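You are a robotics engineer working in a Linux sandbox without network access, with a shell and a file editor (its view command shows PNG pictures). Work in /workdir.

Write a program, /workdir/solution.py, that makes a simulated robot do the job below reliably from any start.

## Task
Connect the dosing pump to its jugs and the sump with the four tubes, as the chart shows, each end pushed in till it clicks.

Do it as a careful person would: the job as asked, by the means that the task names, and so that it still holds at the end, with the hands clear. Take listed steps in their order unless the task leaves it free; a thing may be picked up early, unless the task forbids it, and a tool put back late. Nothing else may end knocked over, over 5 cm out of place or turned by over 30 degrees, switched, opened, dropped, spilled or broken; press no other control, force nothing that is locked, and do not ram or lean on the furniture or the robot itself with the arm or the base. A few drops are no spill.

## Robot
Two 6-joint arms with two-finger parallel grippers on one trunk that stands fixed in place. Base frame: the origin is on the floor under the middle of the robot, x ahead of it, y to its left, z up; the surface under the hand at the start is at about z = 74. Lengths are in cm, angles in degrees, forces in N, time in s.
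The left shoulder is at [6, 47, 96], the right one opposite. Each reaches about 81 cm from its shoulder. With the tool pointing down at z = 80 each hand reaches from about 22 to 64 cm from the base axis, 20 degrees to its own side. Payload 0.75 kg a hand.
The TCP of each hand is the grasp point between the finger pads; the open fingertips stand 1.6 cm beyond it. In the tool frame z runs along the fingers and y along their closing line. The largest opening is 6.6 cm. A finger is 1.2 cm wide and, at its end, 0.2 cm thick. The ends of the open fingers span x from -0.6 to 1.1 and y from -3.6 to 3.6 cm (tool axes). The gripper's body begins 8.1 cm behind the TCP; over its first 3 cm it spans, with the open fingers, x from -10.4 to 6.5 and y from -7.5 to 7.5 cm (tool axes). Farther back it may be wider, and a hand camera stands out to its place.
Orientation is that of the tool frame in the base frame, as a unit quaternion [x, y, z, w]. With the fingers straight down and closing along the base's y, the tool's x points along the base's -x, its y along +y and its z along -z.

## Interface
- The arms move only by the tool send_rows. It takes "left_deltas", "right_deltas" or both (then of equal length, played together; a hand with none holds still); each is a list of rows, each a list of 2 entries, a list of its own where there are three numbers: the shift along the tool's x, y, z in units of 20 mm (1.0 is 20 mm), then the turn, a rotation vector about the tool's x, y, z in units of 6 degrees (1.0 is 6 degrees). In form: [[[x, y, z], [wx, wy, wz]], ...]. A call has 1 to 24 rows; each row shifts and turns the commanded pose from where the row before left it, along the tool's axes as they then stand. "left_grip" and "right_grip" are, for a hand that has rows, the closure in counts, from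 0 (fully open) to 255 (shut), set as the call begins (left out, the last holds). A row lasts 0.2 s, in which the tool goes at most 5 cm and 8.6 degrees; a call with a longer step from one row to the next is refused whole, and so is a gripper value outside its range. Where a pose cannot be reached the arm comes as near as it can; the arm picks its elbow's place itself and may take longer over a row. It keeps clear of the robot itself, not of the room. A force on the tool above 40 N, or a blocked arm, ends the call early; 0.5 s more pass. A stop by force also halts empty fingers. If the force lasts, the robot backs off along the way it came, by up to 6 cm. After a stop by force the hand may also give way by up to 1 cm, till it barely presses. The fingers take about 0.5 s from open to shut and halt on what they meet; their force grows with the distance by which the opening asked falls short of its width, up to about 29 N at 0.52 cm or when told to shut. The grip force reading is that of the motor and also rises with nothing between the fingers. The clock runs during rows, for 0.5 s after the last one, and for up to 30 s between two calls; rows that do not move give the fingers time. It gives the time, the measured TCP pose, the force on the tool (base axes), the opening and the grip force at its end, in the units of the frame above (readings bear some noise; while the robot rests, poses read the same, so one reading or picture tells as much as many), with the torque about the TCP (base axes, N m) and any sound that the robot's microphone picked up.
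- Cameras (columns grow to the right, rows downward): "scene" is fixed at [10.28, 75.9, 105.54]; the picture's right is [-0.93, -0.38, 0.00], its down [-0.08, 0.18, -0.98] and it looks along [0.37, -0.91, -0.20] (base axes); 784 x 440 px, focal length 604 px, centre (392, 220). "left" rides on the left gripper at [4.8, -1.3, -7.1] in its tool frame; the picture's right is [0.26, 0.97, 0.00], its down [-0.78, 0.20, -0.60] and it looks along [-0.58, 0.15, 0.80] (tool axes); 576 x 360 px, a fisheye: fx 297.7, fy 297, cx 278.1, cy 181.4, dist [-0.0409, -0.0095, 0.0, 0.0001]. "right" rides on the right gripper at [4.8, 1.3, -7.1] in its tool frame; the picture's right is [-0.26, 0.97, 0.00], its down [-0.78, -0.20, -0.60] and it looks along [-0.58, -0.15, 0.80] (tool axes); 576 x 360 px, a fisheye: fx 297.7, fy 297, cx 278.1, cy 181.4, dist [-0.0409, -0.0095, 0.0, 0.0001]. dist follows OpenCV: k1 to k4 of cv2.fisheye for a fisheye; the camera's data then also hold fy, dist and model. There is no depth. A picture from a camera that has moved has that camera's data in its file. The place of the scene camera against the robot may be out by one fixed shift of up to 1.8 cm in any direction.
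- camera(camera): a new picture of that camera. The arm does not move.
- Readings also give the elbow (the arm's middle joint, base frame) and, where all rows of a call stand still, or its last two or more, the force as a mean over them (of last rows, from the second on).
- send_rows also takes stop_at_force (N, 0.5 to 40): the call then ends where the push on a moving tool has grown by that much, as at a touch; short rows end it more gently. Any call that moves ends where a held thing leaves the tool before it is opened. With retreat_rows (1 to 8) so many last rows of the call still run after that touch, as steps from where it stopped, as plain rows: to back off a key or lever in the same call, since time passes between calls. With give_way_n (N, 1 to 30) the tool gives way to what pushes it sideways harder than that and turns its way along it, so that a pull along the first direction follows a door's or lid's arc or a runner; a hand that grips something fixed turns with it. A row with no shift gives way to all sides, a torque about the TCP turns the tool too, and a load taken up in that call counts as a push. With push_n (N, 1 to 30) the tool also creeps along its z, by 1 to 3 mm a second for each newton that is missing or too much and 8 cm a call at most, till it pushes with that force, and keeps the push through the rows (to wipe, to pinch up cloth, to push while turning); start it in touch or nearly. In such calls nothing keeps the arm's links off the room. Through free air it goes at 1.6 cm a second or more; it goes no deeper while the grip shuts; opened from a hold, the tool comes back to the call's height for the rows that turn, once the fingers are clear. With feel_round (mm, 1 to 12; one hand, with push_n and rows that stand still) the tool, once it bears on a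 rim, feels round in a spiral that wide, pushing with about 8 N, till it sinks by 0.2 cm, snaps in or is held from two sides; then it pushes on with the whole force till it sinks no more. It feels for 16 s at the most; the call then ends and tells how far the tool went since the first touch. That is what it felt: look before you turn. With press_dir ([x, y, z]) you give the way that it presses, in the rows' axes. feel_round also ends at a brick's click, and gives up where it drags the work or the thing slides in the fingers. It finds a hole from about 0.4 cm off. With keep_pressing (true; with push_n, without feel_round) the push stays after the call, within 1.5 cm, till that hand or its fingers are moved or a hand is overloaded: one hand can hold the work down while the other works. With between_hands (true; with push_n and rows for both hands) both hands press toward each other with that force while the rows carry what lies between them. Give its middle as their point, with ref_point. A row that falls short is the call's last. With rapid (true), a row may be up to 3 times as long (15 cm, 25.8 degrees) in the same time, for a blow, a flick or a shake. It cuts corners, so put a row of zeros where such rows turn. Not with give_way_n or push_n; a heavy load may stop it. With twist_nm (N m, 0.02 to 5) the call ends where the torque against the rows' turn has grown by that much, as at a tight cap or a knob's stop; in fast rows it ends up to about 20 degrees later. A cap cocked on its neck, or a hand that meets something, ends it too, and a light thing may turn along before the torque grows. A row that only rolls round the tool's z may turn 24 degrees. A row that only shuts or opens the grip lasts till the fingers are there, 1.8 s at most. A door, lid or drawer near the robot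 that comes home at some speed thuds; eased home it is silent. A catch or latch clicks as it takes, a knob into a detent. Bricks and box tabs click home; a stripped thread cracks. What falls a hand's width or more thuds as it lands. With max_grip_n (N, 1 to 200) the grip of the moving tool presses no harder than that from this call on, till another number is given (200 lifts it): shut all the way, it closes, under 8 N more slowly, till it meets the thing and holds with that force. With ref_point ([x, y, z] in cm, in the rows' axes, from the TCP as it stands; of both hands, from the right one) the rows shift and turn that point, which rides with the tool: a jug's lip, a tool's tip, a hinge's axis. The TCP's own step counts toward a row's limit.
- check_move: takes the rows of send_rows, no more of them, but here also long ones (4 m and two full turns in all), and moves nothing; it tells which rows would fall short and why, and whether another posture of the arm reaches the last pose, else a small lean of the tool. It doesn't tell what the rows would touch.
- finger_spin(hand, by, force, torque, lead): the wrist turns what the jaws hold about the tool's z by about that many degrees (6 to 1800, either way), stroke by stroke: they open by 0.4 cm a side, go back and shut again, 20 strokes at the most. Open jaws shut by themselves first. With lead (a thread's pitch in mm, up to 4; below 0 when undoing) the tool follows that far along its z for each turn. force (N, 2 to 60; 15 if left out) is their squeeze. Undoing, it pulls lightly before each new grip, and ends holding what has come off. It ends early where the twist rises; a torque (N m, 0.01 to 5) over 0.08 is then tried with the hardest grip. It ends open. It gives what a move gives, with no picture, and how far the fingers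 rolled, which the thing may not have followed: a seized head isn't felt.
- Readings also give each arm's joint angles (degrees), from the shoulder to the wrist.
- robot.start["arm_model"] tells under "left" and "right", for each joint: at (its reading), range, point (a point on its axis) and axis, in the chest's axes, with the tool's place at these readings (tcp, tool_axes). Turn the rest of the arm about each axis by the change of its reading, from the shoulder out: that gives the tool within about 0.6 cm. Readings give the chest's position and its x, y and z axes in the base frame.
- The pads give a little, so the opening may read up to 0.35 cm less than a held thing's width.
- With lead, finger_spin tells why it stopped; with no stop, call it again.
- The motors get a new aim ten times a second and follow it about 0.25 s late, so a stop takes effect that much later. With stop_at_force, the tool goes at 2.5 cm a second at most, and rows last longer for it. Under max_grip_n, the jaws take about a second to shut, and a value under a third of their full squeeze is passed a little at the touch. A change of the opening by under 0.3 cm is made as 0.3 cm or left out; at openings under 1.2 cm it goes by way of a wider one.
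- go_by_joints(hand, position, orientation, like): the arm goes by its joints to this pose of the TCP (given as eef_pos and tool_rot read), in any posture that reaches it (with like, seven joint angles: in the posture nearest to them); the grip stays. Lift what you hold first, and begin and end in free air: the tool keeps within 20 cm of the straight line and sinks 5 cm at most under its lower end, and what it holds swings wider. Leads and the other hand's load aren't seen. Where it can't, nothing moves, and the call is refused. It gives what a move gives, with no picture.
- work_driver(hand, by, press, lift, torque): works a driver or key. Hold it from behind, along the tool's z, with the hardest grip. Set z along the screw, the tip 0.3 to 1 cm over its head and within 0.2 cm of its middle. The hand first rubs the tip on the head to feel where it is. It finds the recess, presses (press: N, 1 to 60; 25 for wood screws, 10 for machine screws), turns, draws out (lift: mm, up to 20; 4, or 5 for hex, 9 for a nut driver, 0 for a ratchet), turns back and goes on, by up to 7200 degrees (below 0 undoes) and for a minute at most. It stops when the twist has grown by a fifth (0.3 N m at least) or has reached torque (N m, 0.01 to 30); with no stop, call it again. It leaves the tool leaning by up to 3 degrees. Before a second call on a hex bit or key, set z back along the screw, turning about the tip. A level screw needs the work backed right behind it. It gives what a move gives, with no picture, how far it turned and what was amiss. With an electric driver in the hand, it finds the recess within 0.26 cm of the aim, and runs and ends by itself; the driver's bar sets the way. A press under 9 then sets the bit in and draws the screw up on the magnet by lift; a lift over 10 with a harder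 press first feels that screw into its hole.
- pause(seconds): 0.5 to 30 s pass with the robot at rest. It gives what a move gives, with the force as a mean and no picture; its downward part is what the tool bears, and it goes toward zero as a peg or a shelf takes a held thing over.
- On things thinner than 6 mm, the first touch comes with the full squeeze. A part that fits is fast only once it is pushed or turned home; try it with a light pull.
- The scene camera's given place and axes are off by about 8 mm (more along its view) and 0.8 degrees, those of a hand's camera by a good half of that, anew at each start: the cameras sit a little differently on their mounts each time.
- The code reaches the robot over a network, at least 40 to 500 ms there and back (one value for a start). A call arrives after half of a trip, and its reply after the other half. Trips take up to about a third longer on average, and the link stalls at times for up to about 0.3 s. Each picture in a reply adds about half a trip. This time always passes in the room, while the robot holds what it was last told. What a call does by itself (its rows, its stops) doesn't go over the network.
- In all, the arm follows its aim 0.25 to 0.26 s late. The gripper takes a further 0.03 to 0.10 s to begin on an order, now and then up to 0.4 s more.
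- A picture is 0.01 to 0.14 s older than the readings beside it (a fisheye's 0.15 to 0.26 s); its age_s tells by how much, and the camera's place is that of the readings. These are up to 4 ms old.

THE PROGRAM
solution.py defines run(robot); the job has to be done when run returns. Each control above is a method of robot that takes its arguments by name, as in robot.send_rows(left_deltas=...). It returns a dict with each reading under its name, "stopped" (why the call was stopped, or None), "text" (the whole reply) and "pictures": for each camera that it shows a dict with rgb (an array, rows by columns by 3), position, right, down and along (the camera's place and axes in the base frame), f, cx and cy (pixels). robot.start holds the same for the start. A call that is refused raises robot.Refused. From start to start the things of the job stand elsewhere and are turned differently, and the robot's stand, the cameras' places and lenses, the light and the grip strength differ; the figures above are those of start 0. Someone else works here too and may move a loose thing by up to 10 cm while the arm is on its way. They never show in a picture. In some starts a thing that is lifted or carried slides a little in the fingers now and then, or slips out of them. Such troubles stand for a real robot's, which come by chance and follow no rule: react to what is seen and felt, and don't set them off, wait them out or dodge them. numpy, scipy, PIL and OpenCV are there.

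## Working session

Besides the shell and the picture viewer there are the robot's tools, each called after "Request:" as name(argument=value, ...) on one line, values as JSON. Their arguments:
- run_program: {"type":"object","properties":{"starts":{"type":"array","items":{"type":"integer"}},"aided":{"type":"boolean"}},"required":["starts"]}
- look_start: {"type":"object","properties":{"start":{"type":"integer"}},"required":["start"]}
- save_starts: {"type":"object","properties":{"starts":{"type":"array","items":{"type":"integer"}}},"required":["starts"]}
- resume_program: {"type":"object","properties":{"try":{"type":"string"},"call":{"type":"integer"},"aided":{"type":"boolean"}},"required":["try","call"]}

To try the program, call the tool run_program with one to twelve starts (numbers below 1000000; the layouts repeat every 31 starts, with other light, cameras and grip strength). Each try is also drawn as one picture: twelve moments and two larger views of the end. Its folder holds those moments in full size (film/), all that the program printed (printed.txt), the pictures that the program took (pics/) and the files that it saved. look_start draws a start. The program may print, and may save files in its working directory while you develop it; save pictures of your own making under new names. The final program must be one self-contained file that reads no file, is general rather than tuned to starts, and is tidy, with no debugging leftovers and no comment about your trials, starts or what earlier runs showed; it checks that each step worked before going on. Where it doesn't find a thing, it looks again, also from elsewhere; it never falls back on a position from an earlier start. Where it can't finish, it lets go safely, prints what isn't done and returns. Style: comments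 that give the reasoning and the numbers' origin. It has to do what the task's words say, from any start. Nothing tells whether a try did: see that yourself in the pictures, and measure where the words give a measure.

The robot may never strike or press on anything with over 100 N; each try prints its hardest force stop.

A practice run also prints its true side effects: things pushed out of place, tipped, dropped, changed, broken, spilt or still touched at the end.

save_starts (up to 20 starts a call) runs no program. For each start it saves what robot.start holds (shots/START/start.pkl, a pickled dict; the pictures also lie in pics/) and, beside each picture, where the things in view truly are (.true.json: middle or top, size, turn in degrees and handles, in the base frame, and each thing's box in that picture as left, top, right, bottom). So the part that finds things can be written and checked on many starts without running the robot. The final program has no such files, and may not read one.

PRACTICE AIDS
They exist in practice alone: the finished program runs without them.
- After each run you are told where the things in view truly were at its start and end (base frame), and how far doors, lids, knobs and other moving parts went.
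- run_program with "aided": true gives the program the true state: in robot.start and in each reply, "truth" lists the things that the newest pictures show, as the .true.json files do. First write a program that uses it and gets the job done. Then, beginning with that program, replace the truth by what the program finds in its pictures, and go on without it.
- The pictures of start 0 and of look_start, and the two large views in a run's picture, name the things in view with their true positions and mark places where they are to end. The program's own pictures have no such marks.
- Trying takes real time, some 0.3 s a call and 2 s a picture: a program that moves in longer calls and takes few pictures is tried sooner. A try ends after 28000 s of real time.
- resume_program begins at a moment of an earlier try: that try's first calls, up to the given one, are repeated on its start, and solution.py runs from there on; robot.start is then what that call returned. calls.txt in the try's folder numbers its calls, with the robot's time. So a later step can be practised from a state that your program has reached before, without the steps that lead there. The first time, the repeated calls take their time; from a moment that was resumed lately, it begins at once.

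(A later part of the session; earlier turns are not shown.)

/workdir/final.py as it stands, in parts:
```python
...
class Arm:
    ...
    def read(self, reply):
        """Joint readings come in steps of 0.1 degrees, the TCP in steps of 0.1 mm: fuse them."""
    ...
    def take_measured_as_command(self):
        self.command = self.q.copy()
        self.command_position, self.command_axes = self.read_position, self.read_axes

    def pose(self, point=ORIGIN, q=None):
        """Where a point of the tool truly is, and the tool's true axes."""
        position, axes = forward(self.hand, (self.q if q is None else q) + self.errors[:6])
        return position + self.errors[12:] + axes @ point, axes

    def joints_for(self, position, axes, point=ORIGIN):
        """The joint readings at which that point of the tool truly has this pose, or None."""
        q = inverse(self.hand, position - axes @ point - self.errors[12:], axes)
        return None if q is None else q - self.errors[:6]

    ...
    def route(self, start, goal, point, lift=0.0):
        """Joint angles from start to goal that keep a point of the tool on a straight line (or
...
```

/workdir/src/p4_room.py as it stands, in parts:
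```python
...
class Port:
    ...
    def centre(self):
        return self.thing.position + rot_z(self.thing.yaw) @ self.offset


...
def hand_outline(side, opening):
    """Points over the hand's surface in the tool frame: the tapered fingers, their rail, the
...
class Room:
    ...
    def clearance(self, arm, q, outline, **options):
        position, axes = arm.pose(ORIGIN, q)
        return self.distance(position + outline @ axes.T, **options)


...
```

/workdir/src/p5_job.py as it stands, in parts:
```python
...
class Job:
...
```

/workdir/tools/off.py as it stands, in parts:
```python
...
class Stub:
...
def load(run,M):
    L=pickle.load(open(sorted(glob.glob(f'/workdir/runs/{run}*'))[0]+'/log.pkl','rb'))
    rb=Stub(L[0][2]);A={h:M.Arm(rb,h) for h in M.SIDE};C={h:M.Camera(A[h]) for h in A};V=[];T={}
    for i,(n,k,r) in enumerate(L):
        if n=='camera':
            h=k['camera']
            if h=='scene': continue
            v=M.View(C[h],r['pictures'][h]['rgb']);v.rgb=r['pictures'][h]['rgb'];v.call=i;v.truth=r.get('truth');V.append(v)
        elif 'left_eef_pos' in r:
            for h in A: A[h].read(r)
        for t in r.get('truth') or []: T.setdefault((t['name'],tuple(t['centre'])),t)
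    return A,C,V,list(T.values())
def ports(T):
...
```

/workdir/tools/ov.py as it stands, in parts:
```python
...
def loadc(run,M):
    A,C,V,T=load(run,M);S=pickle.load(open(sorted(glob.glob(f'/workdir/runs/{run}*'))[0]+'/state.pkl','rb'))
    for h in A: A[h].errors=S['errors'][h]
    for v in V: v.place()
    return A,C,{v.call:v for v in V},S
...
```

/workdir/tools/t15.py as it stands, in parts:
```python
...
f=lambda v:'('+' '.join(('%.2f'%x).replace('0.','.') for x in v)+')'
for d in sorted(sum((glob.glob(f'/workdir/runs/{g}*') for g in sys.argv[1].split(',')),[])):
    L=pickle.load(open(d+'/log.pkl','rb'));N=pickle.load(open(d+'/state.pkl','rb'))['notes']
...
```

View /workdir/v/a.png

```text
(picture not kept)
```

```bash
cd /workdir/tools; cat > t18.py <<'EOF'
from off import *
f=lambda v:'('+' '.join(('%.2f'%x).replace('0.','.') for x in v)+')'
for d in sorted(sum((glob.glob(f'/workdir/runs/{g}*') for g in sys.argv[1].split(',')),[])):
    L=pickle.load(open(d+'/log.pkl','rb'));N=pickle.load(open(d+'/state.pkl','rb'))['notes']
    ways=[i for i,n in enumerate(N) if n[1][0]=='way']
    for a,b in zip(ways,ways[1:]+[len(N)]):
        seg=N[a:b];w=seg[0][1];port=w[1]
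        AT=[n for n in seg if n[1][0]=='at'];PR=[n for n in seg if n[1][0]=='press'];C=[n for n in seg if n[1][0]=='closed'];H=[n for n in seg if n[1][0]=='held']
        if not AT: continue
        h=w[2][1];n_=[n for n in seg if n[1][0]=='insert'][-1][1][3]
        def plug(i):
            p=np.array(L[i][2][h+'_eef_pos']);P=[t for t in L[i][2].get('truth') or [] if 'plug' in t['name']]
            return min(P,key=lambda t:np.linalg.norm(np.array(t['centre'])-p)) if P else {}
        k=AT[-1][0];la=lambda ax:np.degrees(np.arcsin(ax[2]));ya=lambda ax:np.degrees(np.arcsin(ax[1]))
        print(d.split('start')[1].rjust(2),'%-11s'%port,h[0],'n%4d'%n_,'exp %.0f fit %.0f/%.0f'%(la(C[0][1][3]),la(H[-1][1][2]),ya(H[-1][1][2])),'s%.2f'%max(H[-1][1][3]),'op%.2f'%C[0][1][1],'tilt pre',plug(k-4).get('tilt'),'at',plug(k).get('tilt'),''.join(str(min(9,plug(n[0]).get('tilt',0))) for n in PR if n[0]>k),'F',PR[-1][1][1],'!' if 'snap' in PR[-1][1][4] else 'NO','tries',len(AT))
EOF
python t18.py 023
```

```text
Traceback (most recent call last):
  File "/workdir/tools/t18.py", line 15, in <module>
    print(d.split('start')[1].rjust(2),'%-11s'%port,h[0],'n%4d'%n_,'exp %.0f fit %.0f/%.0f'%(la(C[0][1][3]),la(H[-1][1][2]),ya(H[-1][1][2])),'s%.2f'%max(H[-1][1][3]),'op%.2f'%C[0][1][1],'tilt pre',plug(k-4).get('tilt'),'at',plug(k).get('tilt'),''.join(str(min(9,plug(n[0]).get('tilt',0))) for n in PR if n[0]>k),'F',PR[-1][1][1],'!' if 'snap' in PR[-1][1][4] else 'NO','tries',len(AT))
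                                                                                                                                                                                                     ~~~~^^^^^
  File "/workdir/tools/t18.py", line 12, in plug
    p=np.array(L[i][2][h+'_eef_pos']);P=[t for t in L[i][2].get('truth') or [] if 'plug' in t['name']]
               ~~~~~~~^^^^^^^^^^^^^^
KeyError: 'left_eef_pos'
```

```bash
cd /workdir/tools; sed -i "s/plug(k-4)/plug(k-3)/" t18.py; python t18.py 023,022
```

```text
 0 buffer jug  l n -70 exp 41 fit 42/2 s0.69 op1.41 tilt pre 2 at 3 334335 F 17 ! tries 2
 0 calcium jug l n-110 exp 40 fit 38/0 s0.75 op1.39 tilt pre 4 at 4 42221 F 14 ! tries 1
 0 pump A in   l n  10 exp 32 fit 31/-1 s0.62 op1.29 tilt pre 4 at 4 111232 F 17 ! tries 1
 0 sump A      r n  60 exp 39 fit 37/1 s0.77 op1.39 tilt pre 6 at 3 333333 F 17 ! tries 2
 0 sump B      r n  60 exp 40 fit 35/-1 s0.75 op1.31 tilt pre 7 at 7 222213 F 17 ! tries 2
13 buffer jug  l n -70 exp 39 fit 38/-0 s0.76 op1.40 tilt pre 4 at 4 42222234444444444444 F 26 NO tries 1
13 sump A      r n  60 exp 39 fit 80/-5 s0.30 op1.40 tilt pre 2 at 2 555556678666555555555 F 32 NO tries 3
13 sump A      r n  60 exp 40 fit 36/-0 s0.76 op1.33 tilt pre 3 at 1 1111111 F 20 ! tries 6
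13 sump B      r n  50 exp 40 fit 28/-0 s0.66 op1.36 tilt pre 6 at 5 78999999877655555555 F 26 NO tries 2
14 calcium jug l n-110 exp 40 fit 40/0 s0.73 op1.39 tilt pre 5 at 4 000000 F 17 ! tries 1
14 pump A in   l n -10 exp 33 fit 34/1 s0.76 op1.32 tilt pre 5 at 5 111222 F 17 ! tries 1
14 buffer jug  l n -90 exp 40 fit 41/0 s0.82 op1.39 tilt pre 4 at 4 211110 F 17 ! tries 1
14 pump B in   r n  60 exp 40 fit 42/0 s0.76 op1.32 tilt pre 4 at 3 322322 F 17 ! tries 1
14 sump A      r n  50 exp 39 fit 36/-0 s0.70 op1.39 tilt pre 6 at 5 44444442 F 23 ! tries 6
14 pump A out  r n   0 exp 40 fit 38/1 s0.70 op1.29 tilt pre 3 at 2 222222 F 17 ! tries 1
14 sump B      r n  50 exp 39 fit 34/-1 s0.70 op1.39 tilt pre 5 at 5 5511001 F 20 ! tries 6
19 buffer jug  l n -60 exp 40 fit 41/0 s0.80 op1.40 tilt pre 3 at 4 222222 F 17 ! tries 1
19 pump B in   l n  10 exp 33 fit 33/0 s0.69 op1.29 tilt pre 4 at 0 101110 F 17 ! tries 1
19 calcium jug l n-100 exp 40 fit 39/1 s0.80 op1.36 tilt pre 5 at 2 22222 F 14 ! tries 1
19 sump A      r n  70 exp 41 fit 31/0 s0.52 op1.33 tilt pre 9 at 9 888999555555 F 23 NO tries 2
27 buffer jug  l n -70 exp 39 fit 38/-0 s0.77 op1.40 tilt pre 2 at 2 2433444 F 20 ! tries 1
27 pump B in   r n  20 exp 40 fit 41/-1 s0.58 op1.34 tilt pre 4 at 3 333334 F 17 ! tries 1
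27 calcium jug l n-120 exp 40 fit 39/-0 s0.80 op1.40 tilt pre 4 at 3 1111111 F 20 ! tries 1
27 pump A in   l n  10 exp 40 fit 43/0 s0.76 op1.29 tilt pre 4 at 5 4444444 F 20 ! tries 1
27 sump A      r n  60 exp 39 fit 36/-0 s0.75 op1.40 tilt pre 5 at 6 2222221 F 20 ! tries 2
27 pump A out  r n   0 exp 33 fit 35/-0 s0.58 op1.34 tilt pre 3 at 2 2222222 F 20 ! tries 1
27 sump B      r n  60 exp 40 fit 36/-0 s0.80 op1.40 tilt pre 4 at 4 4444443 F 20 ! tries 6
27 pump B out  r n   0 exp 40 fit 42/-1 s0.58 op1.29 tilt pre 4 at 3 333333 F 17 ! tries 1
 4 buffer jug  l n -60 exp 39 fit 38/-0 s0.87 op1.39 tilt pre 4 at 3 333333 F 17 ! tries 1
 4 pump B in   l n  10 exp 47 fit 49/0 s0.65 op1.39 tilt pre 2 at 5 5555555 F 20 ! tries 1
 4 calcium jug l n-110 exp 40 fit 40/-0 s0.77 op1.39 tilt pre 4 at 5 111111 F 17 ! tries 1
 4 pump A in   l n  20 exp 41 fit 35/3 s0.24 op1.36 tilt pre 3 at 5 578899999999666666666 F 32 NO tries 1
 4 pump A in   l n  20 exp 41 fit 42/-0 s0.73 op1.33 tilt pre 4 at 4 2222222 F 20 ! tries 1
 4 sump A      r n  70 exp 39 fit 42/-1 s0.79 op1.39 tilt pre 1 at 2 111111 F 17 ! tries 2
 4 sump B      r n  60 exp 40 fit 38/-1 s0.76 op1.39 tilt pre 7 at 7 222222 F 17 ! tries 2
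 0 buffer jug  l n-100 exp 41 fit 40/-1 s0.77 op1.39 tilt pre 2 at 1 111222 F 16 ! tries 1
 0 pump B in   r n  20 exp 40 fit 15/-0 s0.61 op1.29 tilt pre 3 at 3 3222232 F 19 ! tries 7
 0 sump A      r n 100 exp 40 fit 41/0 s0.76 op1.39 tilt pre 1 at 2 222222 F 16 ! tries 1
 0 pump A out  r n -10 exp 33 fit 31/1 s0.63 op1.39 tilt pre 1 at 4 44444454433454 F 26 ! tries 1
 0 sump B      r n 100 exp 41 fit 41/1 s0.86 op1.34 tilt pre 2 at 2 4444543 F 19 NO tries 1
 1 buffer jug  l n-100 exp 40 fit 40/1 s0.80 op1.39 tilt pre 1 at 1 1111111 F 19 ! tries 1
 1 pump B in   l n -10 exp 40 fit 37/-1 s0.73 op1.31 tilt pre 3 at 3 2234444 F 19 ! tries 1
 1 calcium jug l n-110 exp 40 fit 39/-1 s0.86 op1.39 tilt pre 1 at 1 111111 F 16 ! tries 1
 1 pump A in   l n  10 exp 40 fit 40/-0 s0.85 op1.37 tilt pre 1 at 3 222233 F 16 ! tries 1
 1 sump A      r n 110 exp 41 fit 41/1 s0.87 op1.39 tilt pre 1 at 1 111111 F 16 ! tries 1
 1 pump A out  l n   0 exp 33 fit 34/-1 s0.82 op1.31 tilt pre 1 at 1 1111111 F 19 ! tries 1
 1 sump B      r n 100 exp 34 fit 31/-0 s0.68 op1.37 tilt pre 3 at 4 333332 F 16 ! tries 7
13 buffer jug  l n-110 exp 39 fit 38/-0 s0.80 op1.36 tilt pre 1 at 1 0000010 F 19 ! tries 1
13 pump B in   l n -10 exp 42 fit 41/1 s0.77 op1.36 tilt pre 2 at 2 1110021 F 19 ! tries 1
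13 calcium jug l n-100 exp 33 fit 33/-1 s0.86 op1.33 tilt pre 2 at 2 22222 F 13 ! tries 1
13 pump A in   l n  10 exp 34 fit 35/1 s0.66 op1.36 tilt pre 1 at 1 11111232 F 22 ! tries 1
13 sump A      r n 110 exp 40 fit 42/0 s0.73 op1.40 tilt pre 1 at 3 222222 F 16 ! tries 1
13 pump A out  l n -10 exp 32 fit 32/0 s0.65 op1.36 tilt pre 2 at 1 1112333 F 19 ! tries 1
13 sump B      r n 110 exp 41 fit 42/0 s0.77 op1.40 tilt pre 1 at 2 222222 F 16 ! tries 1
13 pump B out  r n -10 exp 34 fit 33/-1 s0.51 op1.36 tilt pre 1 at 1 111012 F 16 ! tries 1
14 calcium jug l n-110 exp 40 fit 40/-1 s0.76 op1.39 tilt pre 1 at 1 111110 F 16 ! tries 1
14 pump A in   l n -10 exp 39 fit 42/-0 s0.73 op1.35 tilt pre 3 at 2 222344 F 16 ! tries 1
14 buffer jug  l n -90 exp 40 fit 41/0 s0.80 op1.39 tilt pre 1 at 2 322233 F 16 ! tries 1
14 pump B in   r n  60 exp 40 fit 39/1 s0.79 op1.35 tilt pre 1 at 1 122333 F 16 ! tries 1
14 sump A      r n 100 exp 39 fit 39/-1 s0.76 op1.39 tilt pre 2 at 3 333333 F 16 ! tries 1
14 pump A out  r n   0 exp 32 fit 28/0 s0.79 op1.39 tilt pre 1 at 6 666777886455556 F 30 NO tries 1
14 sump B      r n 100 exp 39 fit 39/-0 s0.79 op1.39 tilt pre 1 at 4 4444442 F 19 ! tries 1
14 pump B out  r n   0 exp 34 fit 34/1 s0.46 op1.32 tilt pre 1 at 2 233444552 F 25 ! tries 1
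19 buffer jug  l n -90 exp 41 fit 41/0 s0.85 op1.40 tilt pre 1 at 1 110011 F 16 ! tries 1
19 pump B in   l n  10 exp 40 fit 42/0 s0.65 op1.33 tilt pre 3 at 3 233333 F 16 ! tries 1
19 calcium jug l n-110 exp 41 fit 41/-1 s0.79 op1.40 tilt pre 0 at 1 111222 F 16 ! tries 1
19 pump A in   l n  30 exp 40 fit 39/-0 s0.87 op1.36 tilt pre 1 at 1 11111 F 13 ! tries 1
19 sump A      r n  70 exp 39 fit 37/0 s0.80 op1.33 tilt pre 1 at 0 0000001 F 19 ! tries 1
19 sump B      r n 100 exp 39 fit 40/1 s0.73 op1.40 tilt pre 0 at 1 5555553 F 19 ! tries 1
19 pump B out  r n   0 exp 34 fit 34/-0 s0.48 op1.36 tilt pre 1 at 1 1234444 F 19 ! tries 1
 4 buffer jug  l n -90 exp 40 fit 39/-2 s0.86 op1.42 tilt pre 1 at 1 111222 F 16 ! tries 1
 4 pump B in   l n  20 exp 41 fit 39/0 s0.77 op1.39 tilt pre 0 at 2 222222 F 16 ! tries 1
 4 calcium jug l n-110 exp 39 fit 39/-1 s0.77 op1.39 tilt pre 2 at 1 1112222 F 19 ! tries 1
 4 pump A in   l n  30 exp 41 fit 42/-0 s0.80 op1.39 tilt pre 1 at 3 322334443 F 25 ! tries 1
 4 sump A      r n 100 exp 39 fit 40/1 s0.79 op1.39 tilt pre 1 at 1 111112 F 16 ! tries 1
 4 sump B      r n 100 exp 40 fit 40/-0 s0.69 op1.39 tilt pre 1 at 2 222222 F 16 ! tries 1
 4 pump B out  r n   0 exp 39 fit 40/0 s0.89 op1.39 tilt pre 1 at 2 222222 F 16 ! tries 1
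```

```bash
cd /workdir/tools; cat > t19.py <<'EOF'
from off import *
import os
for d in sorted(glob.glob('/workdir/runs/0*')):
    if not os.path.exists(d+'/log.pkl'): continue
    try: L=pickle.load(open(d+'/log.pkl','rb'))
    except Exception as e: continue
    out=[]
    for i,(n,k,r) in enumerate(L):
        if 'left_wrist_force' not in r: continue
        for t in r.get('truth') or []:
            if t['name'].endswith('pump') and (t['tilt']>0 or t['foot_top_z'][1]>82.05):
                h='left' if 'left_deltas' in k else 'right'
                out.append('%d t%d top%.1f F%s'%(i,t['tilt'],t['foot_top_z'][1],np.round(r[h+'_wrist_force']).astype(int)))
    if out: print(d[-11:],len(out),out[:7])
EOF
python t19.py; grep -n "0.15 \* rot_z\|lean" ../src_021/p5_job.py | head
```

```text
020_start19 4 ['125 t1 top82.1 F[ 1 -3 24]', '126 t4 top82.4 F[-5  3 30]', '127 t4 top82.5 F[-5  2 39]', '128 t2 top82.3 F[1 1 1]']
021_start13 1 ['150 t0 top82.1 F[ 2 -6 19]']
/021_start4 1 ['128 t1 top82.1 F[-3  1 19]']
022_start14 2 ['229 t1 top82.1 F[-1  1 19]', '372 t0 top82.1 F[ 0  2 19]']
022_start27 3 ['127 t1 top82.1 F[-1  1 20]', '508 t1 top82.1 F[-2 -1 18]', '509 t1 top82.1 F[ 0  0 19]']
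/022_start4 4 ['217 t1 top82.1 F[ 0 -1 26]', '218 t1 top82.2 F[-3  0 28]', '222 t1 top82.1 F[-4  0 31]', '278 t1 top82.1 F[ 0 -4 24]']
/023_start0 3 ['231 t1 top82.1 F[-1  1 18]', '367 t1 top82.1 F[-1  4 26]', '378 t1 top82.1 F[ 2  8 29]']
/023_start1 1 ['210 t1 top82.1 F[-1  0 19]']
023_start13 5 ['128 t1 top82.2 F[-6  5 17]', '129 t2 top82.2 F[-5  4 20]', '130 t2 top82.2 F[-1 -4 23]', '131 t2 top82.2 F[ 3 -3 -2]', '213 t1 top82.1 F[ 0 -2 24]']
023_start14 7 ['223 t1 top82.1 F[-3  0 20]', '322 t0 top82.1 F[-3  0 24]', '323 t0 top82.1 F[-2  0 27]', '333 t0 top82.1 F[-2  0 22]', '334 t1 top82.1 F[-3  0 27]', '335 t1 top82.1 F[-5 -1 34]', '447 t1 top82.1 F[-1  1 24]']
/023_start4 2 ['212 t1 top82.2 F[-1 -3 27]', '213 t1 top82.1 F[ 0  5 -2]']
176:    def pick(self, arm, plug, lean, roll, opening):
183:            goal = arm.joints_for(plug.at(GRIP_ALONG) + UP * height, pick_axes(plug, lean, roll), GRIP_POINT)
199:        axes, place = pick_axes(plug, lean, roll), plug.at(GRIP_ALONG)
228:        lean = np.degrees(np.arcsin(held.axis[2]))
244:            puts = pick_options(self.room, arm, laid, [np.clip(lean, -15, 42)])
275:    def ways_to_connect(self, plug, port, toward, leans):
276:        """Ways to take a plug to a port as (cost, arm, (lean, roll, opening)), best first."""
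279:            for lean in leans:
280:                picks = pick_options(self.room, arm, plug, [lean])
281:                puts = picks and insert_options(self.room, arm, ideal_hold(plug.colour, lean), port, toward)
```

```bash
cd /workdir/tools; cat > rj.py <<'EOF'
"""rebuild a Job at a call of a run"""
from off import *
import p5_job as J
def job_at(run,call):
    d=sorted(glob.glob(f'/workdir/runs/{run}*'))[0];L=pickle.load(open(d+'/log.pkl','rb'));S=pickle.load(open(d+'/state.pkl','rb'))
    j=J.Job(Stub(L[0][2]))
    while L[call][0]=='camera': call-=1
    for a in j.arms: a.errors=S['errors'][a.hand];a.read(L[call][2]);a.take_measured_as_command()
    for t,(p,y) in zip(j.room.things,S['things']): t.position,t.yaw=p,y
    x,y,_=j.room.pump.position;j.room.walls.append((x+13,x+40,y-25,y+25,101))
    return j,L,S
EOF
cat > t20.py <<'EOF'
from rj import *
j,L,S=job_at('023_start0',235);a=j.right
j.room.pump.ports[2].taken=True
print(np.degrees(a.q),a.pose())
goal=a.joints_for(np.array([22.0,-42,106]),J.FINGERS_DOWN);print(np.degrees(goal));o=J.hand_outline(-1,6.6)
for lift in (0,4,8,13,20):
    P=a.route(a.q,goal,J.ORIGIN,lift);print(lift,np.array([j.room.clearance(a,q,o) for q in P]).round(1),min(map(J.joint_margin,P)))
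print(j.room.clearance(a,a.q,o))
EOF
python t20.py
cat > t21.py <<'EOF'
from rj import *
b=J.bearing;w=lambda a:(a+180)%360-180
for d in sorted(sum((glob.glob(f'/workdir/runs/{g}*') for g in sys.argv[1].split(',')),[])):
    j,L,S=job_at(d.split('/')[-1],0);N=S['notes'];P={p.name:p for t in j.room.things for p in t.ports}
    W=[n for n in N if n[1][0] in('way','hang')]
    for i in range(1,len(W)):
        if W[i][1][0]=='way' and W[i-1][1][0]=='hang' and 'pump' in W[i][1][1]:
            first=[n for n in W[:i] if n[1][0]=='way'][-1][1][1];s=-1 if 'sump' in first else 1;dd=W[i-1][1][2]
            c,ax=W[i][1][2][2:4];v=c-P[first].centre
            print(d.split('start')[1].rjust(2),'%-11s'%first,'port',P[first].centre[:2].round(0),'d %4.0f'%dd,'dist %.0f'%np.hypot(*v[:2]),'lag %3.0f'%(s*w(b(v)-dd)),'head %4.0f'%(s*w(b(ax)-dd)),'dip %.0f'%-np.degrees(np.arcsin(ax[2])),'at',c[:2].round(0))
EOF
python t21.py 023
```

```text
[  60.2    29.74  125.07 -127.71   58.63  163.71] (array([ 39.51, -11.21,  86.1 ]), array([[-0.27, -0.34,  0.9 ],
       [-0.07,  0.94,  0.34],
       [-0.96,  0.03, -0.28]]))
[ 15.17 -37.13 122.05   3.08  97.08  17.81]
0 [ 3.1  2.   1.1  0.2 -0.5 -1.3 -2.  -2.6 -2.9 -3.1 -3.1 -2.7 -2.1 -1.3 -0.2  1.1  2.4  3.8  4.3  4.2  3.9  3.5] 17.918570849881892
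4 [ 3.1  2.   1.   0.2 -0.6 -1.4 -2.1 -2.7 -3.2 -3.4 -3.5 -3.3 -2.8 -2.1 -1.2 -0.1  1.1  2.5  3.9  3.8  3.7  3.5] 17.918570849881892
8 [ 3.   2.   1.   0.1 -0.7 -1.5 -2.2 -2.9 -3.4 -3.7 -3.8 -3.7 -3.4 -2.9 -2.2 -0.8  0.9  2.2  3.4  3.5  3.5  3.5] 17.918570849881892
13 [ 3.   1.9  1.   0.1 -0.7 -1.5 -2.3 -3.  -3.6 -4.  -4.2 -4.3 -3.4 -1.6 -1.3 -0.1  1.   2.1  3.1  3.1  3.3  3.5] 17.918570849881892
20 [ 3.   1.9  0.9  0.  -0.8 -1.6 -2.4 -3.1 -3.8 -4.3 -2.7 -1.6  0.4  0.6  0.7  1.2  1.6  1.9  2.4  2.6  2.9  3.5] 17.918570849881892
4.202065547132815
 0 buffer jug  port [48. 13.] d -160 dist 20 lag  28 head   -9 dip 38 at [35. -1.]
 0 sump A      port [ 47. -24.] d  160 dist 14 lag  38 head  -13 dip 32 at [ 39. -12.]
 1 buffer jug  port [55. 17.] d -170 dist 17 lag   7 head  -30 dip 45 at [39. 12.]
 1 calcium jug port [55. 28.] d -170 dist 16 lag   5 head  -47 dip 32 at [40. 23.]
 1 sump A      port [ 53. -18.] d  170 dist 23 lag  46 head   82 dip 26 at [40.  0.]
13 buffer jug  port [54. 17.] d -170 dist 15 lag  -1 head  -54 dip 34 at [39. 15.]
13 calcium jug port [55. 29.] d -170 dist 14 lag  12 head  -51 dip 37 at [42. 23.]
13 sump A      port [ 51. -17.] d  170 dist 20 lag  30 head   -7 dip 37 at [35. -4.]
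13 sump B      port [ 51. -23.] d  170 dist 16 lag   0 head  -54 dip 31 at [ 35. -20.]
14 calcium jug port [52. 19.] d -170 dist 15 lag  -6 head  -54 dip 37 at [37. 18.]
14 buffer jug  port [49.  7.] d -170 dist 14 lag  10 head  -52 dip 23 at [36.  2.]
14 sump A      port [ 50. -30.] d  160 dist 23 lag  51 head   81 dip 25 at [43. -8.]
14 sump B      port [ 50. -37.] d  170 dist 16 lag   6 head  -52 dip 43 at [ 35. -32.]
19 buffer jug  port [50. 22.] d -170 dist 18 lag  52 head    8 dip 35 at [41.  6.]
19 calcium jug port [48. 33.] d -170 dist 15 lag  -2 head  -58 dip 32 at [32. 31.]
19 sump B      port [ 52. -19.] d  170 dist 16 lag   3 head  -48 dip 34 at [ 37. -16.]
 4 buffer jug  port [49. 23.] d -170 dist 15 lag  11 head  -43 dip 33 at [35. 17.]
 4 calcium jug port [48. 35.] d -170 dist 16 lag   6 head  -49 dip 32 at [33. 30.]
 4 sump B      port [ 47. -20.] d  170 dist 23 lag  55 head   82 dip 11 at [38.  1.]
```

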